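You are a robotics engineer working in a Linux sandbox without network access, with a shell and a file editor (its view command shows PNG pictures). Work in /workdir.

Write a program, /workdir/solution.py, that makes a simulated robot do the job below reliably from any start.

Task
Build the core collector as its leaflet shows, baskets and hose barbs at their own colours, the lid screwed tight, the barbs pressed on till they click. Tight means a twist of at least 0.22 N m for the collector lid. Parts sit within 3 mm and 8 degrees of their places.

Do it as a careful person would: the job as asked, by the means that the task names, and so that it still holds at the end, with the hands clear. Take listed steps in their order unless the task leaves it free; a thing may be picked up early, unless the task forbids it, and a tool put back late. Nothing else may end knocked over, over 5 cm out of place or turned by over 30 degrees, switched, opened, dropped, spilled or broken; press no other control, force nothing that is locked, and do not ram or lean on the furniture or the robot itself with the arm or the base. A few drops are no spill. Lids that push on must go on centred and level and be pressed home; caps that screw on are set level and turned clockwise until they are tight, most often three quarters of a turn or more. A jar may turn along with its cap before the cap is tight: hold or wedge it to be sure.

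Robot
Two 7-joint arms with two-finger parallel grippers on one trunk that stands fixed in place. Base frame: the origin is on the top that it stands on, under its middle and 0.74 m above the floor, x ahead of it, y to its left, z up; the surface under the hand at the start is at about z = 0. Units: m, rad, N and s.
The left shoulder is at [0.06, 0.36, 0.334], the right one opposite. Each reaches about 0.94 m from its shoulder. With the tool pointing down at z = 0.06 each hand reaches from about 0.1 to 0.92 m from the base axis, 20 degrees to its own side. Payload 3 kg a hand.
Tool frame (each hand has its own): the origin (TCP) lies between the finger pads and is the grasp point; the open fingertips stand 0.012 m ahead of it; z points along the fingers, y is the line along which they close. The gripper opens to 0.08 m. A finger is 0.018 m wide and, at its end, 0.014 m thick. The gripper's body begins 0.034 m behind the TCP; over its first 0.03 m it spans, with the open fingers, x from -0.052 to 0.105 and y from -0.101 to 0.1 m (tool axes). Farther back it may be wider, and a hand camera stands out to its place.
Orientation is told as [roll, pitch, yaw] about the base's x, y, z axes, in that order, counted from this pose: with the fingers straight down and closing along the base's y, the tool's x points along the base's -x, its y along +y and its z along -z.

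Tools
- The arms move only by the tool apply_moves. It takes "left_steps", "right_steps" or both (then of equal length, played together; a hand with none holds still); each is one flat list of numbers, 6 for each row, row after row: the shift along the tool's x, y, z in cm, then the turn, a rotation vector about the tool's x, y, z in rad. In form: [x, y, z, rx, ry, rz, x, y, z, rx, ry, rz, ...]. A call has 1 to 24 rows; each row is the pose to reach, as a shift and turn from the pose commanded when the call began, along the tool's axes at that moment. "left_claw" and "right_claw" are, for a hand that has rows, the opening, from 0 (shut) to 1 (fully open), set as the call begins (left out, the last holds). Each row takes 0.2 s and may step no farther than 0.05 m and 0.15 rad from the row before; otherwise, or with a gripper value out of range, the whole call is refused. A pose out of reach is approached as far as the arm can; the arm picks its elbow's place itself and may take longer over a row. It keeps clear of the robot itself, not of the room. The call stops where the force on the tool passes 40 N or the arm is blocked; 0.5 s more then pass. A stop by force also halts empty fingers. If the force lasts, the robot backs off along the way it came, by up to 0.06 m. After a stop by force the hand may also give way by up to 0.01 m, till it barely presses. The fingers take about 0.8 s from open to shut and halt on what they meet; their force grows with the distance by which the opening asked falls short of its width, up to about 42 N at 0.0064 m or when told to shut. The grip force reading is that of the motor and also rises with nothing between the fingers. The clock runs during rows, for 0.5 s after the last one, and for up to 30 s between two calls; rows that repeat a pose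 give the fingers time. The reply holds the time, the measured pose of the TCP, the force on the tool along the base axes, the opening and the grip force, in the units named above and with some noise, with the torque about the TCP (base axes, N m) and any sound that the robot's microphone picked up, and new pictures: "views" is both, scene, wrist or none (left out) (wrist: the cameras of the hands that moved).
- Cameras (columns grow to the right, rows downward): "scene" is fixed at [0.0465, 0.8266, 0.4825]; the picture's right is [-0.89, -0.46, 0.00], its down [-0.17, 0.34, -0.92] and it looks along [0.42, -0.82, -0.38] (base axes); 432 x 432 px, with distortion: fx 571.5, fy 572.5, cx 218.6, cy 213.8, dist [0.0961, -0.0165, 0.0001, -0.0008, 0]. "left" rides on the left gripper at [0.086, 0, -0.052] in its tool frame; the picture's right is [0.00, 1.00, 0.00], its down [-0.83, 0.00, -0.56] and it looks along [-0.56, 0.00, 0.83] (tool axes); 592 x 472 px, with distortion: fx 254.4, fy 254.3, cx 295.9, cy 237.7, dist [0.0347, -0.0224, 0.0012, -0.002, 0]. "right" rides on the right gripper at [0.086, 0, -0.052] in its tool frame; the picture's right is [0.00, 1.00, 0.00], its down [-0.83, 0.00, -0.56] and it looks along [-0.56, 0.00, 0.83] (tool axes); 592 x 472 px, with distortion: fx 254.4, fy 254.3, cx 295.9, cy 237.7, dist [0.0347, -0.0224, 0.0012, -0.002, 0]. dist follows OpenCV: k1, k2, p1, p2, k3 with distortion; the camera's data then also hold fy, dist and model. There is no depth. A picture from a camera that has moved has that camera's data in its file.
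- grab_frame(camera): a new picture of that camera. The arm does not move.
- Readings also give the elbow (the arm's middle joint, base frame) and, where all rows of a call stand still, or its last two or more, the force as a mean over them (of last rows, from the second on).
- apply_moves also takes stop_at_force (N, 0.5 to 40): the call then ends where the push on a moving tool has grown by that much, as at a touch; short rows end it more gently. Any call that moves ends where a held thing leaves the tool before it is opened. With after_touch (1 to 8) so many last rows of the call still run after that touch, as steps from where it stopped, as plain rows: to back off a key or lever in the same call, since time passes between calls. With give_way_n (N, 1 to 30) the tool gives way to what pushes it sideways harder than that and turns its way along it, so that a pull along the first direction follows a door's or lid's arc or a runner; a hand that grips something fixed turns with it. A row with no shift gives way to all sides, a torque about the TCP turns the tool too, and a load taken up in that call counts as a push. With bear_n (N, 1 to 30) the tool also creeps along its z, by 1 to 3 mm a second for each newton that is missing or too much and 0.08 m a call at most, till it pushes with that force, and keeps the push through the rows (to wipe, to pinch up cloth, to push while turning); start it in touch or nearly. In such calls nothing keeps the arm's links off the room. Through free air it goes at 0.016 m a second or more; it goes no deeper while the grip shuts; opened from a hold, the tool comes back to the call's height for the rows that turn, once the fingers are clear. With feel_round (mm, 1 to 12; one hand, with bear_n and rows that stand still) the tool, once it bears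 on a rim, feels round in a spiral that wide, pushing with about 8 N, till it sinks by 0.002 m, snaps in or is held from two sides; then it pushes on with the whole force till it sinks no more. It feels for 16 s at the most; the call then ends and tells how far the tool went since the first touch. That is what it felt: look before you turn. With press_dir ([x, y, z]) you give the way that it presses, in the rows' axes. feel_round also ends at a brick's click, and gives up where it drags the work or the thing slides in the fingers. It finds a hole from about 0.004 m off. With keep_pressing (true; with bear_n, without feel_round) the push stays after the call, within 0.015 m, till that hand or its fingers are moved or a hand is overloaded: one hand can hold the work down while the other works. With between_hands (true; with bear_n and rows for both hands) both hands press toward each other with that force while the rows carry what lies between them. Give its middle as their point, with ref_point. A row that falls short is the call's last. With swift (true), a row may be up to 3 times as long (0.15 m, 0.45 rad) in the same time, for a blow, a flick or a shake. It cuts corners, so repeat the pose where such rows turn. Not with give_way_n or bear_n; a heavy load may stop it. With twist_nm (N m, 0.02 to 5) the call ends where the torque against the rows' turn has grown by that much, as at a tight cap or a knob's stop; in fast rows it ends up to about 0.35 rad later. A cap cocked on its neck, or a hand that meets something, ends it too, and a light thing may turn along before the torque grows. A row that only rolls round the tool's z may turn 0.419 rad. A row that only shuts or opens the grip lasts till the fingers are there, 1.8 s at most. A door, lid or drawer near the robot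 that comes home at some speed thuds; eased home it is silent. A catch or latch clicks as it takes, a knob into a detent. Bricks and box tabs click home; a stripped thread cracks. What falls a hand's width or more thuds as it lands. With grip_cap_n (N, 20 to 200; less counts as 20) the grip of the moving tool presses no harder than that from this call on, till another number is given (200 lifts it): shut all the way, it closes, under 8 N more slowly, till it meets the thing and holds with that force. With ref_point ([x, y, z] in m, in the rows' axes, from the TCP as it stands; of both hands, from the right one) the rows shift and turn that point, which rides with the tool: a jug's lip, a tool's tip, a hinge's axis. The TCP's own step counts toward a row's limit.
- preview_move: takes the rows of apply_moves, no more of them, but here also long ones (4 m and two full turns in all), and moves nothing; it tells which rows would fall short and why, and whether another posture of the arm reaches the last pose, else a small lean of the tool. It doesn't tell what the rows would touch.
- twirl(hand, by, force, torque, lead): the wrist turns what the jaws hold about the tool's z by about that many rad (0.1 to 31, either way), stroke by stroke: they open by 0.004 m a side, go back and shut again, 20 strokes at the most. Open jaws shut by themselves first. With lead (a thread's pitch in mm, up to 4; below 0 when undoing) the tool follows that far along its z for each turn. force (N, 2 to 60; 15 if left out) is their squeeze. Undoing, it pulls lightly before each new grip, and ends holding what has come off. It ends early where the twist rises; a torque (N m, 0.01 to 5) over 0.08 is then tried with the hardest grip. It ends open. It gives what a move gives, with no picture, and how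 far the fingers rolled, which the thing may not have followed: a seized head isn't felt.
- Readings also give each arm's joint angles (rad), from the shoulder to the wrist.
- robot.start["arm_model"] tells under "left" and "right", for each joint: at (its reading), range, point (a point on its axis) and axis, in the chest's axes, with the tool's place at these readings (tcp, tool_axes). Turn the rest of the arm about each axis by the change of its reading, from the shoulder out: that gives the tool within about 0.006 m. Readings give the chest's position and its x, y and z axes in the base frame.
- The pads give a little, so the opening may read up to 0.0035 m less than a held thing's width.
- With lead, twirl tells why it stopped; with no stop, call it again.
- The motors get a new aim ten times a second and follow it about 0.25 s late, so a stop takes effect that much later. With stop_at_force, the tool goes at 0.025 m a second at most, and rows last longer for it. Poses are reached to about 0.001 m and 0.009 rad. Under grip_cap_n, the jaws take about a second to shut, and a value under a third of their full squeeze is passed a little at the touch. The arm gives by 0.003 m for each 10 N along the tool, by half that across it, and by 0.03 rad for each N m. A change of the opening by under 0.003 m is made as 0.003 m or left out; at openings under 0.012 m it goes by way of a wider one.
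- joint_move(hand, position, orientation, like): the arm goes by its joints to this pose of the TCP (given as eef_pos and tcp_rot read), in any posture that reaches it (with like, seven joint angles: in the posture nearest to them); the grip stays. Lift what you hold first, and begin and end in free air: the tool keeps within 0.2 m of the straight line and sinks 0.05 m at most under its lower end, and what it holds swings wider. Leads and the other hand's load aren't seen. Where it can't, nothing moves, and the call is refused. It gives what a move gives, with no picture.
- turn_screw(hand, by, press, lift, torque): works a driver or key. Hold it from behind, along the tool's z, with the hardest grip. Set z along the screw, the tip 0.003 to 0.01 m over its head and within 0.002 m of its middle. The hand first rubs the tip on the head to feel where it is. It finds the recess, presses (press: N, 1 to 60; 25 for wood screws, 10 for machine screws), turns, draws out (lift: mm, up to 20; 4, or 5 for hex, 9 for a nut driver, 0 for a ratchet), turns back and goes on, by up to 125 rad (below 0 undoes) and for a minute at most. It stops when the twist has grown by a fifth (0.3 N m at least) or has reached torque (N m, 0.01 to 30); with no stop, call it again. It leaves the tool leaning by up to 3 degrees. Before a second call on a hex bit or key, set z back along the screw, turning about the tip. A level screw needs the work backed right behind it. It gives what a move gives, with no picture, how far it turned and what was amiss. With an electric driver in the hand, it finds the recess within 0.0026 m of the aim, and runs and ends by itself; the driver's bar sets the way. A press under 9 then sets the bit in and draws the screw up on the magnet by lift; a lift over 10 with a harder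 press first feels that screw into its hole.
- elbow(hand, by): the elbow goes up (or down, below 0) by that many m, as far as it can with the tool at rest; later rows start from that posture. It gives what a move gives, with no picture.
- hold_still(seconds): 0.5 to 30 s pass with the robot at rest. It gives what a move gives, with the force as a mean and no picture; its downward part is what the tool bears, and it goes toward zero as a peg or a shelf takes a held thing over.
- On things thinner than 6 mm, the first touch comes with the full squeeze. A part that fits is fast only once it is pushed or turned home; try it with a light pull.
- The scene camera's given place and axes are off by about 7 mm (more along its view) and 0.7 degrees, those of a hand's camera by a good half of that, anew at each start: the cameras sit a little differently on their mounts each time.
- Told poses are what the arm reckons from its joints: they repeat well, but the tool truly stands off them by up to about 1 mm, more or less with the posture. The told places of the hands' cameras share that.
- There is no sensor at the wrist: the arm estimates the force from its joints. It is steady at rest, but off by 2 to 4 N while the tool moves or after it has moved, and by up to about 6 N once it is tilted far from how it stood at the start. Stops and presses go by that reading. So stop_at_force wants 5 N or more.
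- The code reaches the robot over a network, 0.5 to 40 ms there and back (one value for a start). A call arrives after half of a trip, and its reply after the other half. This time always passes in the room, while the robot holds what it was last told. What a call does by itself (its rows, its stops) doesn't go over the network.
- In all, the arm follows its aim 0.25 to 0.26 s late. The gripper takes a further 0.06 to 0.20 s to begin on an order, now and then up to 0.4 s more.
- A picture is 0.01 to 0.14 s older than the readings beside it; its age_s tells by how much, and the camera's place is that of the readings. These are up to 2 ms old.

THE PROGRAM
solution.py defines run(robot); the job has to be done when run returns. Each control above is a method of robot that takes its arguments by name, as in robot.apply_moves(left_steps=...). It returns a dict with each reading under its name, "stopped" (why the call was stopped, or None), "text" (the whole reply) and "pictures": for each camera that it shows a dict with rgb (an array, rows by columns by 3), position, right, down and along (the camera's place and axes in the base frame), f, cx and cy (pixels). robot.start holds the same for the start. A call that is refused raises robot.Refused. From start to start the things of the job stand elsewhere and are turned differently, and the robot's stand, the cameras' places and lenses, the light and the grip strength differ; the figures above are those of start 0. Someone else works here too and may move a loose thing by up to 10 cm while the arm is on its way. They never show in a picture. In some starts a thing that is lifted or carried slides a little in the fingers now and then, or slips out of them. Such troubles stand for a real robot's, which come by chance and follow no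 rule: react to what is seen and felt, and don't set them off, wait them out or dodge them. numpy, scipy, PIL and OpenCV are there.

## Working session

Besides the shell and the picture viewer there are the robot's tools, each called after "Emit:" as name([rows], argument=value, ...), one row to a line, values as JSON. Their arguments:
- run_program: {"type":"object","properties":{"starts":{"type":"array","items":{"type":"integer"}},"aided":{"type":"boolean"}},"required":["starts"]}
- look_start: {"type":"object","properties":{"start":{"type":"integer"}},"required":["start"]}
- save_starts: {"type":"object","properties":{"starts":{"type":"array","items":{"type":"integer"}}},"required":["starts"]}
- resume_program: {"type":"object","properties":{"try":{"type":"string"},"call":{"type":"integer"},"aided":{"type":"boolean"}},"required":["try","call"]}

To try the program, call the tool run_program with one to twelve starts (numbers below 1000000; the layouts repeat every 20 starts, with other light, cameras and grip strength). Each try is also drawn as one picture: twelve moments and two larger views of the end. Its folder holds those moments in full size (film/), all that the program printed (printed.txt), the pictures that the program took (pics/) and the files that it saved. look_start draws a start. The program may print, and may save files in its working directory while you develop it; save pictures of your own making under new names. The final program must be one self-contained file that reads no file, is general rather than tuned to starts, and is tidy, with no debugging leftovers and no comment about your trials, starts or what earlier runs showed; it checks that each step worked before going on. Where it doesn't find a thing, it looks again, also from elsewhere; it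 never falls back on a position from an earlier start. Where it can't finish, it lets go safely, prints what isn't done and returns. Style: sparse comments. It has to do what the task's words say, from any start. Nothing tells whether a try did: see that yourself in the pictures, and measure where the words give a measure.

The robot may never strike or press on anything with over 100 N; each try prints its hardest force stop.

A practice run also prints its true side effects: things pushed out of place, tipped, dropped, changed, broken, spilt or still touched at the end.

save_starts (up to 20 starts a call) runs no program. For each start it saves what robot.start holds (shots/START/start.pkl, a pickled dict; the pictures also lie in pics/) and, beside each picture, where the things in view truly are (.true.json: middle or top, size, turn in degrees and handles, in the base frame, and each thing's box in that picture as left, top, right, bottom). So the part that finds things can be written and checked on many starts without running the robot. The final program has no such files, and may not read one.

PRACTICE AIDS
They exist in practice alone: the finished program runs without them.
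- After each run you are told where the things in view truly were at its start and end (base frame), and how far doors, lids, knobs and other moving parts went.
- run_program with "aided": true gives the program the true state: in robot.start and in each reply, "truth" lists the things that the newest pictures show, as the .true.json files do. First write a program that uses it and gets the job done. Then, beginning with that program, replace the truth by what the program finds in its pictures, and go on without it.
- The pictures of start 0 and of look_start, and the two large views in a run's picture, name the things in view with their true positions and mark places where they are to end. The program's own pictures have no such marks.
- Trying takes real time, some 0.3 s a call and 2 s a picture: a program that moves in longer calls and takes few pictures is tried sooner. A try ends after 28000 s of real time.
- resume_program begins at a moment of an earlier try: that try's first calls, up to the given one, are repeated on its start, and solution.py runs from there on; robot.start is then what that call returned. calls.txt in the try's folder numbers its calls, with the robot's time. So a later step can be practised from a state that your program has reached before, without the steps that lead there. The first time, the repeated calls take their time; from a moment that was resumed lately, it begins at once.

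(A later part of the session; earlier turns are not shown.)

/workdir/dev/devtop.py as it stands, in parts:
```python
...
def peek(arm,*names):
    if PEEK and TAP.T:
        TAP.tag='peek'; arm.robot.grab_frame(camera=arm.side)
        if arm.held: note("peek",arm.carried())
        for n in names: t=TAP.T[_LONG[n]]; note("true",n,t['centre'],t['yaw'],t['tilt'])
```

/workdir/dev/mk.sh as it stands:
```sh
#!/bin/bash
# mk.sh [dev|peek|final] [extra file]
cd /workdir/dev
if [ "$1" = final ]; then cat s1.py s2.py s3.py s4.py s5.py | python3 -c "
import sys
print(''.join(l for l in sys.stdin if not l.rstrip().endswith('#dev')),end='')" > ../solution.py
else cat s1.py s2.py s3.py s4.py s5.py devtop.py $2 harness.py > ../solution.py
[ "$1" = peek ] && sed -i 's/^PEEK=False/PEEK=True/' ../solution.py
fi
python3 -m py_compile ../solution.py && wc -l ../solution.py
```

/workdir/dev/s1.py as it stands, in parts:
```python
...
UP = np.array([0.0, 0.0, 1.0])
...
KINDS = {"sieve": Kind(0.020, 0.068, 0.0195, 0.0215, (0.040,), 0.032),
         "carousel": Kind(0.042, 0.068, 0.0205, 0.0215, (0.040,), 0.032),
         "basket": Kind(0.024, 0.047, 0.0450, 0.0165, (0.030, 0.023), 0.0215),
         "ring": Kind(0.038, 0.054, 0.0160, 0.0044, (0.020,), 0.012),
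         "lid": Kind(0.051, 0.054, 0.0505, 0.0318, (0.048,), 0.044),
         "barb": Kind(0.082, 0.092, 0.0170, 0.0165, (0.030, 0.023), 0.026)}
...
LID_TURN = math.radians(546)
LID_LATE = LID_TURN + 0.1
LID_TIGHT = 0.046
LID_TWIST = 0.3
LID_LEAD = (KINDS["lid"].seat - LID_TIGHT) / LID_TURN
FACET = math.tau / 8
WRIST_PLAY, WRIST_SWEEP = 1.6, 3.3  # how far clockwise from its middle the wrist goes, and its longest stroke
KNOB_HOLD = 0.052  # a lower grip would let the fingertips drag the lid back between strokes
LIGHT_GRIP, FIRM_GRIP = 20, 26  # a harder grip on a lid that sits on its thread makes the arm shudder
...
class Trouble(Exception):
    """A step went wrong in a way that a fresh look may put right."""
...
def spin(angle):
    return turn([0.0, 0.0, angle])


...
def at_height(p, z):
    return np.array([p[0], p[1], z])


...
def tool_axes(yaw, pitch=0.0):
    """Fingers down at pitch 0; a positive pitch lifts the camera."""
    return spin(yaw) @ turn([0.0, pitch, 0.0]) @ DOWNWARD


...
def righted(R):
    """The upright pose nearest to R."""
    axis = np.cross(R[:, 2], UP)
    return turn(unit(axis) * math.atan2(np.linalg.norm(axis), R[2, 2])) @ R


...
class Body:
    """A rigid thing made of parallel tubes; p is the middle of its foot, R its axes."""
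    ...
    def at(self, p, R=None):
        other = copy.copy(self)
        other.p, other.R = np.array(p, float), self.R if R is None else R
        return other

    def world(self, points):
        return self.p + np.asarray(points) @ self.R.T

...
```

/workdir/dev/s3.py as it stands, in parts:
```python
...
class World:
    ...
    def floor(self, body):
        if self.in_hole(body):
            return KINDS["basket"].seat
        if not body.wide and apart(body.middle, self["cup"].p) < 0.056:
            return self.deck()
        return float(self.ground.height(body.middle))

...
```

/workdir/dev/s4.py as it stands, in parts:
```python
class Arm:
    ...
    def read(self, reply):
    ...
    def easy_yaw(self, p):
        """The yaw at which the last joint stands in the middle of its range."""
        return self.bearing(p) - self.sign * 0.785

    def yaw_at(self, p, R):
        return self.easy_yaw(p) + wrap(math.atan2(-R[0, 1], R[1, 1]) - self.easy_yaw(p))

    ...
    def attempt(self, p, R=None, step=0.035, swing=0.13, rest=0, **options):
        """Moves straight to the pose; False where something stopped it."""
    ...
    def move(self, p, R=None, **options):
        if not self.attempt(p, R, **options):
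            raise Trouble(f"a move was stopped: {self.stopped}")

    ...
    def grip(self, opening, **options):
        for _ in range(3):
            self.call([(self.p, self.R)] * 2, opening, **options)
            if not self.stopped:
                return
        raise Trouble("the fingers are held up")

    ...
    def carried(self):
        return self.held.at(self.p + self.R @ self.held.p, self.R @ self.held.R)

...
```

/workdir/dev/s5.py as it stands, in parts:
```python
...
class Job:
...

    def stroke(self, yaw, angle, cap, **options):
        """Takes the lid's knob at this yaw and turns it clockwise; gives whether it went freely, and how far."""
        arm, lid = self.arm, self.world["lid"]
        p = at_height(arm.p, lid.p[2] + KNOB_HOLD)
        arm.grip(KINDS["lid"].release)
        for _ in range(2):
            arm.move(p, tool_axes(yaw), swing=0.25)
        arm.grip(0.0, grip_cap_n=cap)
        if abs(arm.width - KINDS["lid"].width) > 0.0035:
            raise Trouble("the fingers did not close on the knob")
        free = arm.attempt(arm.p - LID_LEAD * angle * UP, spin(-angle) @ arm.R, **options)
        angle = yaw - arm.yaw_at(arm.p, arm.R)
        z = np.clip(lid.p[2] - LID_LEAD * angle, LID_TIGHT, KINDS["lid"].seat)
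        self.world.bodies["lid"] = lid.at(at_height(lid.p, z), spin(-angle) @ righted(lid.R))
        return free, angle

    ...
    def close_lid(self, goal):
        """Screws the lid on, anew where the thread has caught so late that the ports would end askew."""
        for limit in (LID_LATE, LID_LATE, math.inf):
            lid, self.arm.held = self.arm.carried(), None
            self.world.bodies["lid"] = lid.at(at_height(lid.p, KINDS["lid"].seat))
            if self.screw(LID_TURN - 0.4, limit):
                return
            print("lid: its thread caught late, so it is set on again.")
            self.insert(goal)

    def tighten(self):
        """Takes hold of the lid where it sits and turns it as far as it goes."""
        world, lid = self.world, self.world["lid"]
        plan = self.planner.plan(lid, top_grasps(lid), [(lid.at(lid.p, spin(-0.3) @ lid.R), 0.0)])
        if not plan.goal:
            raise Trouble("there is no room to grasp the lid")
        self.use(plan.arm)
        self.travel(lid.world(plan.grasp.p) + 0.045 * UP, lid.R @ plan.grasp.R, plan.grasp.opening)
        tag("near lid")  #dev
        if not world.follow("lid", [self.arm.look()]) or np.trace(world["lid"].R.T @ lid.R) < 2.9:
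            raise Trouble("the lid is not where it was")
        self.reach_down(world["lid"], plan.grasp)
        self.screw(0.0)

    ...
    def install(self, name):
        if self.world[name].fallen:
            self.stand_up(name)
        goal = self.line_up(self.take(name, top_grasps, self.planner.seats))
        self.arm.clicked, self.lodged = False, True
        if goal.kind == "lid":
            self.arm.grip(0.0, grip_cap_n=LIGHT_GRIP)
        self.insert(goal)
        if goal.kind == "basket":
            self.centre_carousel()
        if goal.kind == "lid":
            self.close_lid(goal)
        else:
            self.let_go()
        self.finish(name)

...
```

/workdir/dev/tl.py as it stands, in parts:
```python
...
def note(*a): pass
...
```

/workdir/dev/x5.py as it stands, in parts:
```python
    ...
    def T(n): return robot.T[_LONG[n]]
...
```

```bash
cd /workdir/dev; python3 - <<'EOF'
s=open('s5.py').read()
def rep(a,b):
    global s
    assert s.count(a)==1,(s.count(a),a)
    s=s.replace(a,b)
i=s.index('    def stroke(self'); j=s.index('    def tighten(self):')
s=s[:i]+'''    def stroke(self, yaw, angle, slow):
        """Takes the lid's knob at this yaw and turns it clockwise; gives whether it went freely, and how far."""
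        arm, lid = self.arm, self.world["lid"]
        p = at_height(arm.p, lid.p[2] + KNOB_HOLD)
        arm.grip(KINDS["lid"].release)
        for _ in range(2):
            arm.move(p, tool_axes(yaw), swing=0.25)
        arm.grip(0.0, grip_cap_n=FIRM_GRIP if slow else LIGHT_GRIP)
        if abs(arm.width - KINDS["lid"].width) > 0.0035:
            raise Trouble("the fingers did not close on the knob")
        free = arm.attempt(arm.p - LID_LEAD * angle * UP, spin(-angle) @ arm.R,
                           swing=0.03 if slow else 0.13, twist_nm=LID_TWIST)
        angle = yaw - arm.yaw_at(arm.p, arm.R)
        self.world.bodies["lid"] = lid.at(at_height(lid.p, max(lid.p[2] - LID_LEAD * angle, LID_TIGHT)),
                                          spin(-angle) @ righted(lid.R))
        return free, angle

    def screw(self, due):
        """Turns the lid briskly by the angle that is due, then slowly on until it has twice stopped the wrist.

        A stop before that angle is believed only when it has come four times. The last strokes are short, as the
        cup may turn along.
        """
        arm, turned, stops, brisk = self.arm, 0.0, 0, due
        low = arm.easy_yaw(arm.p) - 1.6
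        while stops < (2 if turned >= due else 4):
            if turned > LID_TURN + 4:
                raise Trouble("the lid does not get tight")
            yaw, slow = arm.yaw_at(arm.p, arm.R), turned > brisk - 0.1
            if yaw < low + 0.8:
                yaw += FACET * math.floor((low + 3.3 - yaw) / FACET)
            left = (self.world["lid"].p[2] - LID_TIGHT) / LID_LEAD
            angle = np.clip(left + 0.1, 0.2, 0.7) if slow else min(yaw - low, brisk - turned)
            free, angle = self.stroke(yaw, angle, slow)
            turned += angle
            stops = 0 if free or not slow else 1 if angle > 0.2 else stops + 1
            if free or angle < 0.2:
                brisk = due if free else 0.0
            note("stroke", round(math.degrees(turned)), free, stops, arm.force, arm.width); peek(arm, "lid", "cup")  #dev
        arm.grip(KINDS["lid"].release, grip_cap_n=200)
        arm.move(arm.p + 0.035 * UP, step=0.006)

'''+s[j:]
rep('''            self.close_lid(goal)
''','''            lid, self.arm.held = self.arm.carried(), None
            self.world.bodies["lid"] = lid.at(at_height(lid.p, goal.p[2]))
            self.screw(LID_TURN - 0.4)
''')
open('s5.py','w').write(s)
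s=open('s1.py').read()
rep('''WRIST_PLAY, WRIST_SWEEP = 1.6, 3.3  # how far clockwise from its middle the wrist goes, and its longest stroke
''','')
rep('''LID_LATE = LID_TURN + 0.1
''','')
open('s1.py','w').write(s)
EOF
diff bak6/s5.py s5.py | head -120; diff bak6/s1.py s1.py; cat x5.py
```

```text
274,275c274,275
<     def insert(self, goal, home):
<         """Lowers the part until its foot is below the height home, feeling round where it lands on an edge."""
---
>     def insert(self, goal):
>         """Lowers the part until it is in, feeling round where it lands on an edge."""
276a277
>         home = {"ring": 0.06, "lid": 0.0535, "barb": 0.089}.get(goal.kind, goal.p[2] + 0.003)
304a306,322
>     def stroke(self, yaw, angle, slow):
>         """Takes the lid's knob at this yaw and turns it clockwise; gives whether it went freely, and how far."""
>         arm, lid = self.arm, self.world["lid"]
>         p = at_height(arm.p, lid.p[2] + KNOB_HOLD)
>         arm.grip(KINDS["lid"].release)
>         for _ in range(2):
>             arm.move(p, tool_axes(yaw), swing=0.25)
>         arm.grip(0.0, grip_cap_n=FIRM_GRIP if slow else LIGHT_GRIP)
>         if abs(arm.width - KINDS["lid"].width) > 0.0035:
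>             raise Trouble("the fingers did not close on the knob")
>         free = arm.attempt(arm.p - LID_LEAD * angle * UP, spin(-angle) @ arm.R,
>                            swing=0.03 if slow else 0.13, twist_nm=LID_TWIST)
>         angle = yaw - arm.yaw_at(arm.p, arm.R)
>         self.world.bodies["lid"] = lid.at(at_height(lid.p, max(lid.p[2] - LID_LEAD * angle, LID_TIGHT)),
>                                           spin(-angle) @ righted(lid.R))
>         return free, angle
> 
308c326,327
<         A stop before that angle is believed only when it has come four times.
---
>         A stop before that angle is believed only when it has come four times. The last strokes are short, as the
>         cup may turn along.
310,311c329,330
<         arm, lid = self.arm, self.world["lid"]
<         top, low, turned, stops, brisk = arm.p[2], arm.easy_yaw(arm.p) - 1.6, 0.0, 0, due
---
>         arm, turned, stops, brisk = self.arm, 0.0, 0, due
>         low = arm.easy_yaw(arm.p) - 1.6
318,331c337,342
<             p = at_height(arm.p, max(top - LID_LEAD * turned, LID_TIGHT + KINDS["lid"].hold))
<             arm.grip(KINDS["lid"].release)
<             for _ in range(2):
<                 arm.move(p, tool_axes(yaw), swing=0.25)
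<             arm.grip(0.0, grip_cap_n=FIRM_GRIP if slow else LIGHT_GRIP)
<             if abs(arm.width - KINDS["lid"].width) > 0.0035:
<                 raise Trouble("the fingers did not close on the knob")
<             stroke = 0.7 if slow else min(yaw - low, brisk - turned)
<             free = arm.attempt(arm.p - LID_LEAD * stroke * UP, spin(-stroke) @ arm.R,
<                                swing=0.03 if slow else 0.13, twist_nm=LID_TWIST)
<             stroke = yaw - arm.yaw_at(arm.p, arm.R)
<             turned += stroke
<             stops = 0 if free or not slow else 1 if stroke > 0.2 else stops + 1
<             if free or stroke < 0.2:
---
>             left = (self.world["lid"].p[2] - LID_TIGHT) / LID_LEAD
>             angle = np.clip(left + 0.1, 0.2, 0.7) if slow else min(yaw - low, brisk - turned)
>             free, angle = self.stroke(yaw, angle, slow)
>             turned += angle
>             stops = 0 if free or not slow else 1 if angle > 0.2 else stops + 1
>             if free or angle < 0.2:
333d343
<             self.world.bodies["lid"] = lid.at(at_height(lid.p, LID_TIGHT), spin(-turned) @ righted(lid.R))
406c416
<         self.insert(goal, {"ring": 0.06, "lid": 0.0535, "barb": 0.089}.get(goal.kind, goal.p[2] + 0.003))
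---
>         self.insert(goal)
410c420,421
<             self.world.bodies["lid"], self.arm.held = self.arm.carried(), None
---
>             lid, self.arm.held = self.arm.carried(), None
>             self.world.bodies["lid"] = lid.at(at_height(lid.p, goal.p[2]))
56a57
> KNOB_HOLD = 0.052  # a lower grip would let the fingertips drag the lid back between strokes

def run(robot):
    job = Job(robot)
    arm = min(job.arms, key=lambda a: a.p[2] + apart(a.p, [0.27, 0.0]))
    def T(n): return robot.T[_LONG[n]]
    robot.grab_frame(camera=arm.side)
    c = np.array(T('lid')['centre']); ly = math.radians(T('lid')['yaw'] + 90)
    yaw = min((ly + FACET * k for k in (1.5, 2.5, -1.5, -2.5, 5.5, 6.5, -5.5, -6.5)), key=lambda y: abs(y - arm.yaw_at(arm.p, arm.R)))
    arm.move(at_height(c, 0.16), tool_axes(yaw), opening=0.046)
    arm.sink(c + 0.0235 * UP, tool_axes(yaw), step=0.004); arm.move(c + 0.0235 * UP, tool_axes(yaw))
    def sweep(label, a, n):
        out = []
        for i in range(n):
            r = robot.apply_moves(**{arm.side + '_steps': [0, 0, 0, 0, 0, a] * 3}); arm.read(r)
            s = f"{r[arm.side + '_moment'][2]:+.2f}"
            if i % 4 == 3:
                robot.grab_frame(camera=arm.side)
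                s += f"(w{math.degrees(r[arm.side + '_tcp_rot'][2]):.1f} L{T('lid')['yaw']:.0f} C{T('cup')['yaw']:.0f})"
            out.append(s)
        print(label, " ".join(out))
    sweep("open cw", 0.01, 4); sweep("open ccw", -0.01, 4)
    arm.grip(0.0, grip_cap_n=30); print(arm.side, arm.width, arm.force)
    sweep("shut ccw", -0.008, 28)
    arm.grip(0.044, grip_cap_n=200); arm.move(arm.p + 0.04 * UP)
```

```bash
cd /workdir/dev; { sed 's/^def run(robot):/def loosen(robot):/; s/    job = Job(robot)$/    job = JOB/' x5.py; cat <<'EOF'

def run(robot):
    global JOB
    job = JOB = Job(robot); arm = job.arm = min(job.arms, key=lambda a: a.p[2])
    job.world.bodies['lid'] = Body('lid', at_height(arm.p, 0.051), spin(math.pi))
    job.screw(LID_TURN - 0.4)
    robot.grab_frame(camera=arm.side); T = robot.T
    print('lid', T['collector lid']['centre'], T['collector lid']['yaw'], 'cup', T['collector cup']['centre'], T['collector cup']['yaw'])
    print([l.split('stroke ')[1].split(' 0.03')[0] for l in robot.lines if '# stroke' in l])
    loosen(robot)
EOF
} > x10.py; ./mk.sh dev x10.py
```

```text
1666 ../solution.py
```

Emit:
resume_program(try="025_start5", call=539, aided=true)

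```text
start 5: the program ran to its end; ended at 925 s after 91 calls; force stops 0; side effects: none; picture: runs/064_start5/film.png
truly, at the start (base frame, m): sieve disc middle [0.238, 0.277, 0.019], turned 31.0 degrees; basket carousel middle [0.392, 0.252, 0.02], turned -87.0 degrees; red core basket middle [0.39, 0.03, 0.031], turned -90.0 degrees; orange core basket middle [0.328, 0.161, 0.031], turned -102.0 degrees; yellow core basket middle [0.341, -0.069, 0.031], turned -178.0 degrees; green core basket middle [0.39, 0.11, 0.031], turned -90.0 degrees; blue core basket middle [0.303, -0.042, 0.031], turned -86.0 degrees; purple core basket middle [0.39, 0.07, 0.031], turned -90.0 degrees; seal ring middle [0.265, -0.155, 0.012], turned -90.0 degrees; collector lid middle [0.418, -0.175, 0.035], turned 100.0 degrees; vacuum hose barb middle [0.435, 0.109, 0.017], turned 163.0 degrees; probe hose barb middle [0.442, -0.007, 0.017], turned -34.0 degrees; core collector leaflet middle [0.62, 0.05, 0.133], turned -90.0 degrees; yellow sorting bin middle [0.6, 0.445, 0.028], turned -90.0 degrees; grey sorting bin middle [0.6, -0.345, 0.028], turned -90.0 degrees; core collector board middle [0.345, 0.05, 0.009], turned -90.0 degrees
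truly, at the end (base frame, m): sieve disc middle [0.267, 0.056, 0.031], turned 50.0 degrees; basket carousel middle [0.266, 0.055, 0.054], turned -78.0 degrees; red core basket middle [0.274, 0.021, 0.047], turned 104.0 degrees; orange core basket middle [0.3, 0.045, 0.047], turned -90.0 degrees; yellow core basket middle [0.293, 0.08, 0.047], turned -166.0 degrees; green core basket middle [0.259, 0.09, 0.047], turned -78.0 degrees; blue core basket middle [0.232, 0.067, 0.047], turned -40.0 degrees; purple core basket middle [0.24, 0.031, 0.047], turned -123.0 degrees; seal ring middle [0.268, 0.055, 0.042], turned -61.0 degrees; collector lid middle [0.267, 0.055, 0.073], turned -92.0 degrees; vacuum hose barb middle [0.435, 0.107, 0.016], turned -107.0 degrees; probe hose barb middle [0.441, -0.009, 0.016], turned -123.0 degrees; collector cup middle [0.267, 0.055, 0.038], turned -78.0 degrees; core collector board middle [0.345, 0.05, 0.009], turned -90.0 degrees; core collector leaflet middle [0.62, 0.05, 0.133], turned -90.0 degrees
lid [0.267, 0.052, 0.073] -105.0 cup [0.267, 0.052, 0.038] -91.0
['89 False 0 [-2.3,0.6,5.5]', '266 True 0 [1.9,-1.7,0.0]', '446 True 0 [-0.3,-2.8,-4.2]', '524 True 0 [2.9,2.4,3.2]', '552 True 0 [1.1,-2.8,-0.7]', '559 False 1 [1.7,-1.5,-0.3]', '561 False 2 [0.8,1.1,0.3]']
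open cw -0.02 +0.00 -0.02 -0.02(w-129.9 L-105 C-91)
open ccw +0.02 +0.03 +0.06 +0.02(w-127.6 L-105 C-91)
left 0.0311 [ 1.6 -3.2  0.6]
shut ccw -0.26 +0.10 +0.15 -0.30(w-126.1 L-104 C-89) -0.21 -0.40 -0.05 -0.19(w-124.1 L-102 C-87) -0.04 -0.15 -0.19 +0.04(w-122.2 L-100 C-85) -0.14 -0.32 -0.03 -0.17(w-120.3 L-98 C-83) -0.07 +0.01 -0.08 -0.27(w-118.6 L-96 C-82) -0.15 -0.05 -0.21 -0.16(w-116.5 L-94 C-80) -0.08 -0.14 -0.25 -0.21(w-114.7 L-92 C-78)
```

```bash
cd /workdir/dev; ./mk.sh final; cp ../solution.py final_d.py; mkdir -p bak8; cp s?.py bak8/; awk 'length>120' ../solution.py | wc -l; grep -nE "note\(|peek|tag\(|#dev|truth|open\(" ../solution.py; python3 -m pyflakes ../solution.py 2>&1 | head
```

```text
1535 ../solution.py
0
python3.13: No module named pyflakes
```

Emit:
run_program(starts=[40002,41023,42046,43069,44091,45114,46136,47158,48160,49187,50215,51225])

```text
start 40002: the program ran to its end; ended at 867 s after 554 calls; force stops 0; side effects: none; picture: runs/065_start40002/film.png
truly, at the start (base frame, m): sieve disc middle [0.239, 0.217, 0.019], turned -111.0 degrees; basket carousel middle [0.405, 0.299, 0.018], turned 38.0 degrees; red core basket middle [0.39, -0.02, 0.031], turned -90.0 degrees; orange core basket middle [0.385, 0.165, 0.031], turned -116.0 degrees; yellow core basket middle [0.32, -0.092, 0.031], turned 162.0 degrees; green core basket middle [0.39, 0.06, 0.031], turned -90.0 degrees; blue core basket middle [0.39, -0.06, 0.031], turned -90.0 degrees; purple core basket middle [0.39, 0.02, 0.031], turned -90.0 degrees; seal ring middle [0.265, -0.205, 0.012], turned -90.0 degrees; collector lid middle [0.432, -0.173, 0.035], turned 180.0 degrees; vacuum hose barb middle [0.429, 0.016, 0.016], turned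 -65.0 degrees; probe hose barb middle [0.455, -0.053, 0.016], turned -146.0 degrees; core collector leaflet middle [0.62, 0.0, 0.133], turned -90.0 degrees; yellow sorting bin middle [0.6, 0.395, 0.028], turned -90.0 degrees; grey sorting bin middle [0.6, -0.395, 0.028], turned -90.0 degrees; blue sorting bin middle [0.6, 0.55, 0.028], turned -90.0 degrees
truly, at the end (base frame, m): sieve disc middle [0.27, 0.001, 0.031], turned -111.0 degrees; basket carousel middle [0.27, 0.0, 0.054], turned -91.0 degrees; red core basket middle [0.269, -0.035, 0.047], turned -90.0 degrees; orange core basket middle [0.3, -0.018, 0.047], turned -116.0 degrees; yellow core basket middle [0.302, 0.018, 0.047], turned 101.0 degrees; green core basket middle [0.271, 0.036, 0.047], turned -90.0 degrees; blue core basket middle [0.239, 0.018, 0.047], turned -90.0 degrees; purple core basket middle [0.239, -0.017, 0.047], turned -135.0 degrees; seal ring middle [0.27, 0.0, 0.042], turned -90.0 degrees; collector lid middle [0.27, 0.0, 0.073], turned -92.0 degrees; vacuum hose barb middle [0.268, -0.046, 0.099], turned 22.0 degrees; probe hose barb middle [0.271, 0.046, 0.099], turned 55.0 degrees; collector cup middle [0.27, 0.0, 0.038], turned -90.0 degrees; core collector board middle [0.345, 0.0, 0.009], turned -90.0 degrees; core collector leaflet middle [0.62, 0.0, 0.133], turned -90.0 degrees; blue sorting bin middle [0.6, 0.55, 0.028], turned -90.0 degrees
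The collector is built.

start 41023: the program ran to its end; ended at 681 s after 484 calls; force stops 0; side effects: none; picture: runs/065_start41023/film.png
truly, at the start (base frame, m): sieve disc middle [0.259, 0.178, 0.019], turned -66.0 degrees; basket carousel middle [0.415, 0.215, 0.02], turned -55.0 degrees; red core basket middle [0.39, -0.02, 0.031], turned -90.0 degrees; orange core basket middle [0.39, 0.1, 0.031], turned -90.0 degrees; yellow core basket middle [0.433, -0.105, 0.031], turned 97.0 degrees; green core basket middle [0.39, 0.06, 0.031], turned -90.0 degrees; blue core basket middle [0.39, -0.06, 0.031], turned -90.0 degrees; purple core basket middle [0.39, 0.02, 0.031], turned -90.0 degrees; seal ring middle [0.27, -0.168, 0.012], turned -102.0 degrees; collector lid middle [0.425, -0.205, 0.035], turned -90.0 degrees; vacuum hose barb middle [0.45, 0.03, 0.025], turned -90.0 degrees; probe hose barb middle [0.45, -0.03, 0.025], turned -90.0 degrees; yellow sorting bin middle [0.6, 0.395, 0.028], turned -90.0 degrees; core collector leaflet middle [0.62, 0.0, 0.133], turned -90.0 degrees; grey sorting bin middle [0.6, -0.395, 0.028], turned -90.0 degrees; blue sorting bin middle [0.6, 0.55, 0.028], turned -90.0 degrees
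truly, at the end (base frame, m): sieve disc middle [0.266, 0.0, 0.031], turned -66.0 degrees; basket carousel middle [0.268, 0.0, 0.054], turned -89.0 degrees; red core basket middle [0.268, -0.035, 0.047], turned -90.0 degrees; orange core basket middle [0.299, -0.017, 0.047], turned -89.0 degrees; yellow core basket middle [0.299, 0.019, 0.047], turned 69.0 degrees; green core basket middle [0.268, 0.036, 0.047], turned -90.0 degrees; blue core basket middle [0.237, 0.018, 0.047], turned -89.0 degrees; purple core basket middle [0.237, -0.018, 0.047], turned -134.0 degrees; seal ring middle [0.268, -0.001, 0.042], turned -88.0 degrees; collector lid middle [0.267, 0.0, 0.073], turned -91.0 degrees; vacuum hose barb middle [0.267, -0.046, 0.099], turned -88.0 degrees; probe hose barb middle [0.268, 0.046, 0.099], turned -91.0 degrees; collector cup middle [0.267, 0.0, 0.038], turned -90.0 degrees; core collector board middle [0.345, 0.0, 0.009], turned -90.0 degrees; core collector leaflet middle [0.62, 0.0, 0.133], turned -90.0 degrees; blue sorting bin middle [0.6, 0.55, 0.028], turned -90.0 degrees
The collector is built.

start 42046: the program ran to its end; ended at 892 s after 591 calls; force stops 0; side effects: none; picture: runs/065_start42046/film.png
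truly, at the start (base frame, m): sieve disc middle [0.231, 0.207, 0.019], turned -176.0 degrees; basket carousel middle [0.398, 0.275, 0.02], turned -162.0 degrees; red core basket middle [0.39, 0.03, 0.031], turned -90.0 degrees; orange core basket middle [0.351, 0.159, 0.031], turned 85.0 degrees; yellow core basket middle [0.283, -0.062, 0.031], turned -96.0 degrees; green core basket middle [0.39, 0.11, 0.031], turned -90.0 degrees; blue core basket middle [0.39, -0.01, 0.031], turned -90.0 degrees; purple core basket middle [0.39, 0.07, 0.031], turned -90.0 degrees; seal ring middle [0.25, -0.25, 0.011], turned 83.0 degrees; collector lid middle [0.425, -0.155, 0.035], turned -90.0 degrees; vacuum hose barb middle [0.455, 0.108, 0.017], turned 160.0 degrees; probe hose barb middle [0.431, 0.048, 0.017], turned 171.0 degrees; core collector leaflet middle [0.62, 0.05, 0.133], turned -90.0 degrees; yellow sorting bin middle [0.6, 0.445, 0.028], turned -90.0 degrees; grey sorting bin middle [0.6, -0.345, 0.028], turned -90.0 degrees; core collector board middle [0.345, 0.05, 0.009], turned -90.0 degrees
truly, at the end (base frame, m): sieve disc middle [0.27, 0.05, 0.031], turned -176.0 degrees; basket carousel middle [0.269, 0.05, 0.054], turned -90.0 degrees; red core basket middle [0.269, 0.014, 0.047], turned -90.0 degrees; orange core basket middle [0.301, 0.032, 0.047], turned 85.0 degrees; yellow core basket middle [0.301, 0.068, 0.047], turned -112.0 degrees; green core basket middle [0.269, 0.086, 0.047], turned -89.0 degrees; blue core basket middle [0.238, 0.069, 0.047], turned -89.0 degrees; purple core basket middle [0.238, 0.033, 0.047], turned -135.0 degrees; seal ring middle [0.27, 0.05, 0.042], turned 83.0 degrees; collector lid middle [0.27, 0.05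, 0.073], turned -92.0 degrees; vacuum hose barb middle [0.269, 0.004, 0.099], turned -59.0 degrees; probe hose barb middle [0.272, 0.096, 0.099], turned -59.0 degrees; collector cup middle [0.27, 0.05, 0.038], turned -90.0 degrees; core collector board middle [0.345, 0.05, 0.009], turned -90.0 degrees; core collector leaflet middle [0.62, 0.05, 0.133], turned -90.0 degrees; blue sorting bin middle [0.6, 0.6, 0.028], turned -90.0 degrees
green barb: it does not lie in the fingers as it should.
The collector is built.

start 43069: the program ran to its end; ended at 751 s after 530 calls; force stops 0; side effects: none; picture: runs/065_start43069/film.png
truly, at the start (base frame, m): sieve disc middle [0.259, 0.244, 0.019], turned -74.0 degrees; basket carousel middle [0.408, 0.308, 0.02], turned -9.0 degrees; red core basket middle [0.39, 0.03, 0.031], turned -90.0 degrees; orange core basket middle [0.366, 0.123, 0.031], turned -122.0 degrees; yellow core basket middle [0.428, -0.038, 0.031], turned 114.0 degrees; green core basket middle [0.416, 0.11, 0.031], turned 91.0 degrees; blue core basket middle [0.39, -0.01, 0.031], turned -90.0 degrees; purple core basket middle [0.39, 0.07, 0.031], turned -90.0 degrees; seal ring middle [0.25, -0.112, 0.012], turned 176.0 degrees; collector lid middle [0.438, -0.145, 0.035], turned -179.0 degrees; vacuum hose barb middle [0.45, 0.08, 0.025], turned -90.0 degrees; probe hose barb middle [0.45, 0.041, 0.017], turned 69.0 degrees; core collector leaflet middle [0.62, 0.05, 0.133], turned -90.0 degrees; yellow sorting bin middle [0.6, 0.445, 0.028], turned -90.0 degrees; grey sorting bin middle [0.6, -0.345, 0.028], turned -90.0 degrees; blue sorting bin middle [0.6, 0.6, 0.028], turned -90.0 degrees
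truly, at the end (base frame, m): sieve disc middle [0.271, 0.05, 0.031], turned -74.0 degrees; basket carousel middle [0.27, 0.05, 0.054], turned -89.0 degrees; red core basket middle [0.27, 0.014, 0.047], turned -90.0 degrees; orange core basket middle [0.301, 0.032, 0.047], turned -121.0 degrees; yellow core basket middle [0.301, 0.068, 0.047], turned 129.0 degrees; green core basket middle [0.269, 0.086, 0.047], turned 91.0 degrees; blue core basket middle [0.239, 0.068, 0.047], turned -89.0 degrees; purple core basket middle [0.239, 0.032, 0.047], turned -90.0 degrees; seal ring middle [0.27, 0.05, 0.042], turned -169.0 degrees; collector lid middle [0.27, 0.05, 0.073], turned -92.0 degrees; vacuum hose barb middle [0.269, 0.004, 0.099], turned -92.0 degrees; probe hose barb middle [0.272, 0.096, 0.099], turned -65.0 degrees; collector cup middle [0.27, 0.05, 0.038], turned -90.0 degrees; core collector board middle [0.345, 0.05, 0.009], turned -90.0 degrees; core collector leaflet middle [0.62, 0.05, 0.133], turned -90.0 degrees; blue sorting bin middle [0.6, 0.6, 0.028], turned -90.0 degrees
The collector is built.

start 44091: the program ran to its end; ended at 697 s after 476 calls; force stops 0; side effects: none; picture: runs/065_start44091/film.png
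truly, at the start (base frame, m): sieve disc middle [0.257, 0.334, 0.019], turned 2.0 degrees; basket carousel middle [0.448, 0.268, 0.02], turned -89.0 degrees; red core basket middle [0.39, 0.03, 0.031], turned -90.0 degrees; orange core basket middle [0.284, 0.169, 0.031], turned 38.0 degrees; yellow core basket middle [0.309, -0.063, 0.031], turned -51.0 degrees; green core basket middle [0.39, 0.11, 0.031], turned -90.0 degrees; blue core basket middle [0.39, -0.01, 0.031], turned -90.0 degrees; purple core basket middle [0.39, 0.07, 0.031], turned -90.0 degrees; seal ring middle [0.265, -0.155, 0.012], turned -90.0 degrees; collector lid middle [0.425, -0.155, 0.035], turned -90.0 degrees; vacuum hose barb middle [0.45, 0.08, 0.025], turned -90.0 degrees; probe hose barb middle [0.45, 0.02, 0.025], turned -90.0 degrees; core collector leaflet middle [0.62, 0.05, 0.133], turned -90.0 degrees; yellow sorting bin middle [0.6, 0.445, 0.028], turned -90.0 degrees; blue sorting bin middle [0.6, 0.6, 0.028], turned -90.0 degrees; core collector board middle [0.345, 0.05, 0.009], turned -90.0 degrees
truly, at the end (base frame, m): sieve disc middle [0.27, 0.051, 0.031], turned 0.0 degrees; basket carousel middle [0.271, 0.051, 0.054], turned -91.0 degrees; red core basket middle [0.27, 0.015, 0.047], turned -90.0 degrees; orange core basket middle [0.301, 0.033, 0.047], turned 38.0 degrees; yellow core basket middle [0.302, 0.069, 0.047], turned -50.0 degrees; green core basket middle [0.272, 0.087, 0.047], turned -135.0 degrees; blue core basket middle [0.24, 0.069, 0.047], turned -90.0 degrees; purple core basket middle [0.24, 0.033, 0.047], turned -135.0 degrees; seal ring middle [0.27, 0.05, 0.042], turned -75.0 degrees; collector lid middle [0.27, 0.05, 0.073],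 turned -92.0 degrees; vacuum hose barb middle [0.269, 0.004, 0.099], turned -91.0 degrees; probe hose barb middle [0.272, 0.096, 0.099], turned -91.0 degrees; collector cup middle [0.27, 0.05, 0.038], turned -90.0 degrees; core collector board middle [0.345, 0.05, 0.009], turned -90.0 degrees; core collector leaflet middle [0.62, 0.05, 0.133], turned -90.0 degrees; blue sorting bin middle [0.6, 0.6, 0.028], turned -90.0 degrees
The collector is built.

start 45114: the program ran to its end; ended at 804 s after 530 calls; force stops 0; side effects: none; picture: runs/065_start45114/film.png
truly, at the start (base frame, m): sieve disc middle [0.265, 0.215, 0.019], turned -90.0 degrees; basket carousel middle [0.394, 0.234, 0.02], turned 171.0 degrees; red core basket middle [0.39, -0.02, 0.031], turned -90.0 degrees; orange core basket middle [0.359, 0.103, 0.031], turned 79.0 degrees; yellow core basket middle [0.427, -0.098, 0.031], turned 157.0 degrees; green core basket middle [0.39, 0.06, 0.031], turned -90.0 degrees; blue core basket middle [0.39, -0.06, 0.031], turned -90.0 degrees; purple core basket middle [0.39, 0.02, 0.031], turned -90.0 degrees; seal ring middle [0.265, -0.205, 0.012], turned -90.0 degrees; collector lid middle [0.425, -0.205, 0.035], turned -90.0 degrees; vacuum hose barb middle [0.45, 0.03, 0.025], turned -90.0 degrees; probe hose barb middle [0.463, -0.053, 0.017], turned -131.0 degrees; core collector leaflet middle [0.62, 0.0, 0.133], turned -90.0 degrees; yellow sorting bin middle [0.6, 0.395, 0.028], turned -90.0 degrees; blue sorting bin middle [0.6, 0.55, 0.028], turned -90.0 degrees; grey sorting bin middle [0.6, -0.395, 0.028], turned -90.0 degrees
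truly, at the end (base frame, m): sieve disc middle [0.27, 0.0, 0.031], turned -98.0 degrees; basket carousel middle [0.269, 0.0, 0.054], turned -91.0 degrees; red core basket middle [0.269, -0.036, 0.047], turned -90.0 degrees; orange core basket middle [0.301, -0.018, 0.047], turned 79.0 degrees; yellow core basket middle [0.301, 0.018, 0.047], turned 129.0 degrees; green core basket middle [0.27, 0.036, 0.047], turned -90.0 degrees; blue core basket middle [0.238, 0.019, 0.047], turned -90.0 degrees; purple core basket middle [0.239, -0.018, 0.047], turned -135.0 degrees; seal ring middle [0.269, -0.001, 0.042], turned -91.0 degrees; collector lid middle [0.27, -0.001, 0.073], turned -92.0 degrees; vacuum hose barb middle [0.268, -0.047, 0.099], turned -92.0 degrees; probe hose barb middle [0.271, 0.045, 0.099], turned 28.0 degrees; collector cup middle [0.27, -0.001, 0.038], turned -90.0 degrees; core collector board middle [0.345, 0.0, 0.009], turned -90.0 degrees; core collector leaflet middle [0.62, 0.0, 0.133], turned -90.0 degrees; blue sorting bin middle [0.6, 0.55, 0.028], turned -90.0 degrees
green barb: the part has slipped out.
The collector is built.

start 46136: the program ran to its end; ended at 836 s after 553 calls; force stops 0; side effects: none; picture: runs/065_start46136/film.png
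truly, at the start (base frame, m): sieve disc middle [0.248, 0.258, 0.019], turned -7.0 degrees; basket carousel middle [0.437, 0.208, 0.02], turned 25.0 degrees; red core basket middle [0.39, -0.02, 0.031], turned -90.0 degrees; orange core basket middle [0.327, 0.102, 0.031], turned -74.0 degrees; yellow core basket middle [0.39, -0.1, 0.031], turned -90.0 degrees; green core basket middle [0.39, 0.06, 0.031], turned -90.0 degrees; blue core basket middle [0.39, -0.06, 0.031], turned -90.0 degrees; purple core basket middle [0.39, 0.02, 0.031], turned -90.0 degrees; seal ring middle [0.258, -0.175, 0.012], turned 115.0 degrees; collector lid middle [0.425, -0.205, 0.035], turned -90.0 degrees; vacuum hose barb middle [0.438, 0.057, 0.017], turned -110.0 degrees; probe hose barb middle [0.45, -0.03, 0.025], turned -90.0 degrees; core collector leaflet middle [0.62, 0.0, 0.133], turned -90.0 degrees; grey sorting bin middle [0.6, -0.395, 0.028], turned -90.0 degrees; yellow sorting bin middle [0.6, 0.395, 0.028], turned -90.0 degrees; core collector board middle [0.345, 0.0, 0.009], turned -90.0 degrees
truly, at the end (base frame, m): sieve disc middle [0.271, 0.0, 0.031], turned -5.0 degrees; basket carousel middle [0.27, -0.001, 0.054], turned -90.0 degrees; red core basket middle [0.27, -0.036, 0.047], turned -91.0 degrees; orange core basket middle [0.301, -0.018, 0.047], turned -74.0 degrees; yellow core basket middle [0.3, 0.017, 0.047], turned -120.0 degrees; green core basket middle [0.27, 0.036, 0.047], turned -60.0 degrees; blue core basket middle [0.239, 0.018, 0.047], turned -90.0 degrees; purple core basket middle [0.238, -0.019, 0.047], turned -135.0 degrees; seal ring middle [0.27, -0.001, 0.042], turned 114.0 degrees; collector lid middle [0.27, 0.0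, 0.073], turned -91.0 degrees; vacuum hose barb middle [0.269, -0.046, 0.099], turned 60.0 degrees; probe hose barb middle [0.271, 0.046, 0.099], turned -90.0 degrees; collector cup middle [0.27, 0.0, 0.038], turned -90.0 degrees; core collector board middle [0.345, 0.0, 0.009], turned -90.0 degrees; core collector leaflet middle [0.62, 0.0, 0.133], turned -90.0 degrees; blue sorting bin middle [0.6, 0.55, 0.028], turned -90.0 degrees
sieve: the part has slipped out.
carousel: the part has slipped out.
The collector is built.

start 47158: the program ran to its end; ended at 680 s after 487 calls; force stops 0; side effects: none; picture: runs/065_start47158/film.png
truly, at the start (base frame, m): sieve disc middle [0.259, 0.263, 0.019], turned 8.0 degrees; basket carousel middle [0.417, 0.306, 0.02], turned 144.0 degrees; red core basket middle [0.416, 0.056, 0.031], turned 131.0 degrees; orange core basket middle [0.414, 0.202, 0.031], turned 96.0 degrees; yellow core basket middle [0.421, -0.005, 0.031], turned -91.0 degrees; green core basket middle [0.39, 0.16, 0.031], turned -90.0 degrees; blue core basket middle [0.361, 0.031, 0.031], turned 108.0 degrees; purple core basket middle [0.39, 0.12, 0.031], turned -90.0 degrees; seal ring middle [0.265, -0.105, 0.012], turned -90.0 degrees; collector lid middle [0.412, -0.171, 0.035], turned 2.0 degrees; vacuum hose barb middle [0.45, 0.13, 0.025], turned -90.0 degrees; probe hose barb middle [0.45, 0.07, 0.025], turned -90.0 degrees; core collector leaflet middle [0.622, 0.106, 0.133], turned -90.0 degrees; yellow sorting bin middle [0.6, 0.495, 0.028], turned -90.0 degrees; grey sorting bin middle [0.6, -0.295, 0.028], turned -90.0 degrees; blue sorting bin middle [0.6, 0.65, 0.028], turned -90.0 degrees
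truly, at the end (base frame, m): sieve disc middle [0.27, 0.1, 0.031], turned 8.0 degrees; basket carousel middle [0.27, 0.1, 0.054], turned -90.0 degrees; red core basket middle [0.27, 0.064, 0.047], turned 130.0 degrees; orange core basket middle [0.301, 0.081, 0.047], turned 96.0 degrees; yellow core basket middle [0.302, 0.117, 0.047], turned -91.0 degrees; green core basket middle [0.271, 0.136, 0.047], turned -90.0 degrees; blue core basket middle [0.238, 0.118, 0.047], turned 108.0 degrees; purple core basket middle [0.239, 0.082, 0.047], turned -136.0 degrees; seal ring middle [0.269, 0.101, 0.042], turned -89.0 degrees; collector lid middle [0.27, 0.1, 0.073], turned -92.0 degrees; vacuum hose barb middle [0.269, 0.054, 0.099], turned -91.0 degrees; probe hose barb middle [0.271, 0.146, 0.099], turned -91.0 degrees; collector cup middle [0.27, 0.1, 0.038], turned -90.0 degrees; core collector board middle [0.345, 0.1, 0.009], turned -90.0 degrees; core collector leaflet middle [0.622, 0.106, 0.133], turned -90.0 degrees; blue sorting bin middle [0.6, 0.65, 0.028], turned -90.0 degrees
The collector is built.

start 48160: the program ran to its end; ended at 975 s after 667 calls; force stops 2, the hardest at 51 N; side effects: none; picture: runs/065_start48160/film.png
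truly, at the start (base frame, m): sieve disc middle [0.255, 0.175, 0.019], turned 149.0 degrees; basket carousel middle [0.42, 0.304, 0.018], turned -71.0 degrees; red core basket middle [0.39, -0.02, 0.031], turned -90.0 degrees; orange core basket middle [0.43, 0.125, 0.031], turned -114.0 degrees; yellow core basket middle [0.347, -0.115, 0.031], turned -74.0 degrees; green core basket middle [0.39, 0.06, 0.031], turned -90.0 degrees; blue core basket middle [0.39, -0.06, 0.031], turned -90.0 degrees; purple core basket middle [0.39, 0.02, 0.031], turned -90.0 degrees; seal ring middle [0.265, -0.205, 0.012], turned -90.0 degrees; collector lid middle [0.434, -0.242, 0.035], turned -94.0 degrees; vacuum hose barb middle [0.455, 0.057, 0.017], turned 159.0 degrees; probe hose barb middle [0.466, -0.05, 0.017], turned -19.0 degrees; yellow sorting bin middle [0.6, 0.395, 0.028], turned -90.0 degrees; core collector leaflet middle [0.62, 0.0, 0.133], turned -90.0 degrees; grey sorting bin middle [0.6, -0.395, 0.028], turned -90.0 degrees; blue sorting bin middle [0.6, 0.55, 0.028], turned -90.0 degrees
truly, at the end (base frame, m): basket carousel middle [0.27, 0.0, 0.054], turned -91.0 degrees; red core basket middle [0.27, -0.036, 0.047], turned -90.0 degrees; orange core basket middle [0.301, -0.018, 0.047], turned -115.0 degrees; yellow core basket middle [0.302, 0.018, 0.047], turned -73.0 degrees; green core basket middle [0.27, 0.035, 0.047], turned -90.0 degrees; blue core basket middle [0.239, 0.018, 0.047], turned -90.0 degrees; purple core basket middle [0.239, -0.017, 0.047], turned -135.0 degrees; seal ring middle [0.27, -0.001, 0.042], turned -91.0 degrees; collector lid middle [0.27, 0.0, 0.073], turned -91.0 degrees; vacuum hose barb middle [0.269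, -0.046, 0.099], turned -61.0 degrees; probe hose barb middle [0.271, 0.046, 0.099], turned -24.0 degrees; collector cup middle [0.27, 0.0, 0.038], turned -90.0 degrees; core collector board middle [0.345, 0.0, 0.009], turned -90.0 degrees; core collector leaflet middle [0.62, 0.0, 0.133], turned -90.0 degrees; teal sorting bin middle [0.6, -0.55, 0.028], turned -90.0 degrees
green barb: it does not go in.
The collector is built.

start 49187: the program ran to its end; ended at 836 s after 550 calls; force stops 0; side effects: none; picture: runs/065_start49187/film.png
truly, at the start (base frame, m): sieve disc middle [0.172, 0.229, 0.019], turned -5.0 degrees; basket carousel middle [0.364, 0.286, 0.02], turned 26.0 degrees; red core basket middle [0.34, -0.02, 0.031], turned -90.0 degrees; orange core basket middle [0.356, 0.17, 0.031], turned -157.0 degrees; yellow core basket middle [0.272, -0.113, 0.031], turned 127.0 degrees; green core basket middle [0.34, 0.06, 0.031], turned -90.0 degrees; blue core basket middle [0.34, -0.06, 0.031], turned -90.0 degrees; purple core basket middle [0.34, 0.02, 0.031], turned -90.0 degrees; seal ring middle [0.215, -0.205, 0.012], turned -90.0 degrees; collector lid middle [0.375, -0.205, 0.035], turned -90.0 degrees; vacuum hose barb middle [0.4, 0.03, 0.025], turned -90.0 degrees; probe hose barb middle [0.372, -0.046, 0.017], turned -163.0 degrees; core collector leaflet middle [0.57, 0.0, 0.133], turned -90.0 degrees; grey sorting bin middle [0.55, -0.395, 0.028], turned -90.0 degrees; yellow sorting bin middle [0.55, 0.395, 0.028], turned -90.0 degrees; blue sorting bin middle [0.55, 0.55, 0.028], turned -90.0 degrees
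truly, at the end (base frame, m): sieve disc middle [0.22, 0.0, 0.031], turned -3.0 degrees; basket carousel middle [0.22, 0.0, 0.054], turned -90.0 degrees; red core basket middle [0.219, -0.036, 0.047], turned -90.0 degrees; orange core basket middle [0.251, -0.019, 0.047], turned -157.0 degrees; yellow core basket middle [0.251, 0.017, 0.047], turned 127.0 degrees; green core basket middle [0.22, 0.035, 0.047], turned -46.0 degrees; blue core basket middle [0.189, 0.018, 0.047], turned -105.0 degrees; purple core basket middle [0.188, -0.018, 0.047], turned -135.0 degrees; seal ring middle [0.22, 0.0, 0.042], turned -135.0 degrees; collector lid middle [0.22, 0.0, 0.073], turned -91.0 degrees; vacuum hose barb middle [0.219, -0.046, 0.099], turned -91.0 degrees; probe hose barb middle [0.22, 0.046, 0.099], turned -23.0 degrees; collector cup middle [0.22, 0.0, 0.038], turned -90.0 degrees; core collector board middle [0.295, 0.0, 0.009], turned -90.0 degrees; core collector leaflet middle [0.57, 0.0, 0.133], turned -90.0 degrees; blue sorting bin middle [0.55, 0.55, 0.028], turned -90.0 degrees
sieve: the fingers did not close on it.
carousel: the part has slipped out.
The collector is built.

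start 50215: the program ran to its end; ended at 833 s after 539 calls; force stops 0; side effects: none; picture: runs/065_start50215/film.png
truly, at the start (base frame, m): sieve disc middle [0.216, 0.261, 0.019], turned -179.0 degrees; basket carousel middle [0.42, 0.235, 0.02], turned 90.0 degrees; red core basket middle [0.39, -0.02, 0.031], turned -90.0 degrees; orange core basket middle [0.397, 0.153, 0.031], turned 62.0 degrees; yellow core basket middle [0.362, -0.102, 0.031], turned -118.0 degrees; green core basket middle [0.39, 0.06, 0.031], turned -90.0 degrees; blue core basket middle [0.39, -0.06, 0.031], turned -90.0 degrees; purple core basket middle [0.39, 0.02, 0.031], turned -90.0 degrees; seal ring middle [0.265, -0.205, 0.012], turned -90.0 degrees; collector lid middle [0.418, -0.237, 0.035], turned -86.0 degrees; vacuum hose barb middle [0.45, 0.03, 0.025], turned -90.0 degrees; probe hose barb middle [0.435, -0.022, 0.017], turned -93.0 degrees; yellow sorting bin middle [0.6, 0.395, 0.028], turned -90.0 degrees; grey sorting bin middle [0.6, -0.395, 0.028], turned -90.0 degrees; blue sorting bin middle [0.6, 0.55, 0.028], turned -90.0 degrees; core collector leaflet middle [0.621, 0.024, 0.133], turned -90.0 degrees
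truly, at the end (base frame, m): basket carousel middle [0.27, 0.0, 0.054], turned -91.0 degrees; red core basket middle [0.27, -0.036, 0.047], turned -90.0 degrees; orange core basket middle [0.301, -0.018, 0.047], turned 62.0 degrees; yellow core basket middle [0.301, 0.018, 0.047], turned -118.0 degrees; green core basket middle [0.27, 0.036, 0.047], turned -90.0 degrees; blue core basket middle [0.239, 0.018, 0.047], turned -90.0 degrees; purple core basket middle [0.238, -0.018, 0.047], turned -45.0 degrees; seal ring middle [0.27, 0.002, 0.042], turned -89.0 degrees; collector lid middle [0.27, 0.0, 0.073], turned -91.0 degrees; vacuum hose barb middle [0.269, -0.046, 0.099], turned -106.0 degrees; probe hose barb middle [0.271, 0.046, 0.099], turned -31.0 degrees; collector cup middle [0.27, 0.0, 0.038], turned -90.0 degrees; core collector board middle [0.345, 0.0, 0.009], turned -90.0 degrees; core collector leaflet middle [0.621, 0.024, 0.133], turned -90.0 degrees; teal sorting bin middle [0.6, -0.55, 0.028], turned -90.0 degrees
lid: the part has slipped out.
The collector is built.

start 51225: the program ran to its end; ended at 878 s after 564 calls; force stops 0; side effects: none; picture: runs/065_start51225/film.png
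truly, at the start (base frame, m): basket carousel middle [0.392, 0.252, 0.02], turned -87.0 degrees; red core basket middle [0.39, 0.03, 0.031], turned -90.0 degrees; orange core basket middle [0.328, 0.161, 0.031], turned -102.0 degrees; yellow core basket middle [0.341, -0.069, 0.031], turned -178.0 degrees; green core basket middle [0.39, 0.11, 0.031], turned -90.0 degrees; blue core basket middle [0.303, -0.042, 0.031], turned -86.0 degrees; purple core basket middle [0.39, 0.07, 0.031], turned -90.0 degrees; seal ring middle [0.265, -0.155, 0.012], turned -90.0 degrees; collector lid middle [0.418, -0.175, 0.035], turned 100.0 degrees; vacuum hose barb middle [0.435, 0.109, 0.017], turned 163.0 degrees; probe hose barb middle [0.442, -0.007, 0.017], turned -34.0 degrees; core collector leaflet middle [0.62, 0.05, 0.133], turned -90.0 degrees; yellow sorting bin middle [0.6, 0.445, 0.028], turned -90.0 degrees; grey sorting bin middle [0.6, -0.345, 0.028], turned -90.0 degrees; core collector board middle [0.345, 0.05, 0.009], turned -90.0 degrees; blue sorting bin middle [0.6, 0.6, 0.028], turned -90.0 degrees
truly, at the end (base frame, m): basket carousel middle [0.27, 0.049, 0.054], turned -89.0 degrees; red core basket middle [0.27, 0.014, 0.047], turned -90.0 degrees; orange core basket middle [0.301, 0.032, 0.047], turned -102.0 degrees; yellow core basket middle [0.301, 0.068, 0.047], turned -149.0 degrees; green core basket middle [0.269, 0.086, 0.047], turned -90.0 degrees; blue core basket middle [0.238, 0.067, 0.047], turned -86.0 degrees; purple core basket middle [0.239, 0.031, 0.047], turned -135.0 degrees; seal ring middle [0.271, 0.05, 0.042], turned -75.0 degrees; collector lid middle [0.27, 0.05, 0.073], turned -91.0 degrees; vacuum hose barb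 middle [0.269, 0.004, 0.099], turned 27.0 degrees; probe hose barb middle [0.271, 0.096, 0.099], turned 59.0 degrees; collector cup middle [0.27, 0.05, 0.038], turned -90.0 degrees; core collector board middle [0.345, 0.05, 0.009], turned -90.0 degrees; core collector leaflet middle [0.62, 0.05, 0.133], turned -90.0 degrees; blue sorting bin middle [0.6, 0.6, 0.028], turned -90.0 degrees
The collector is built.
```

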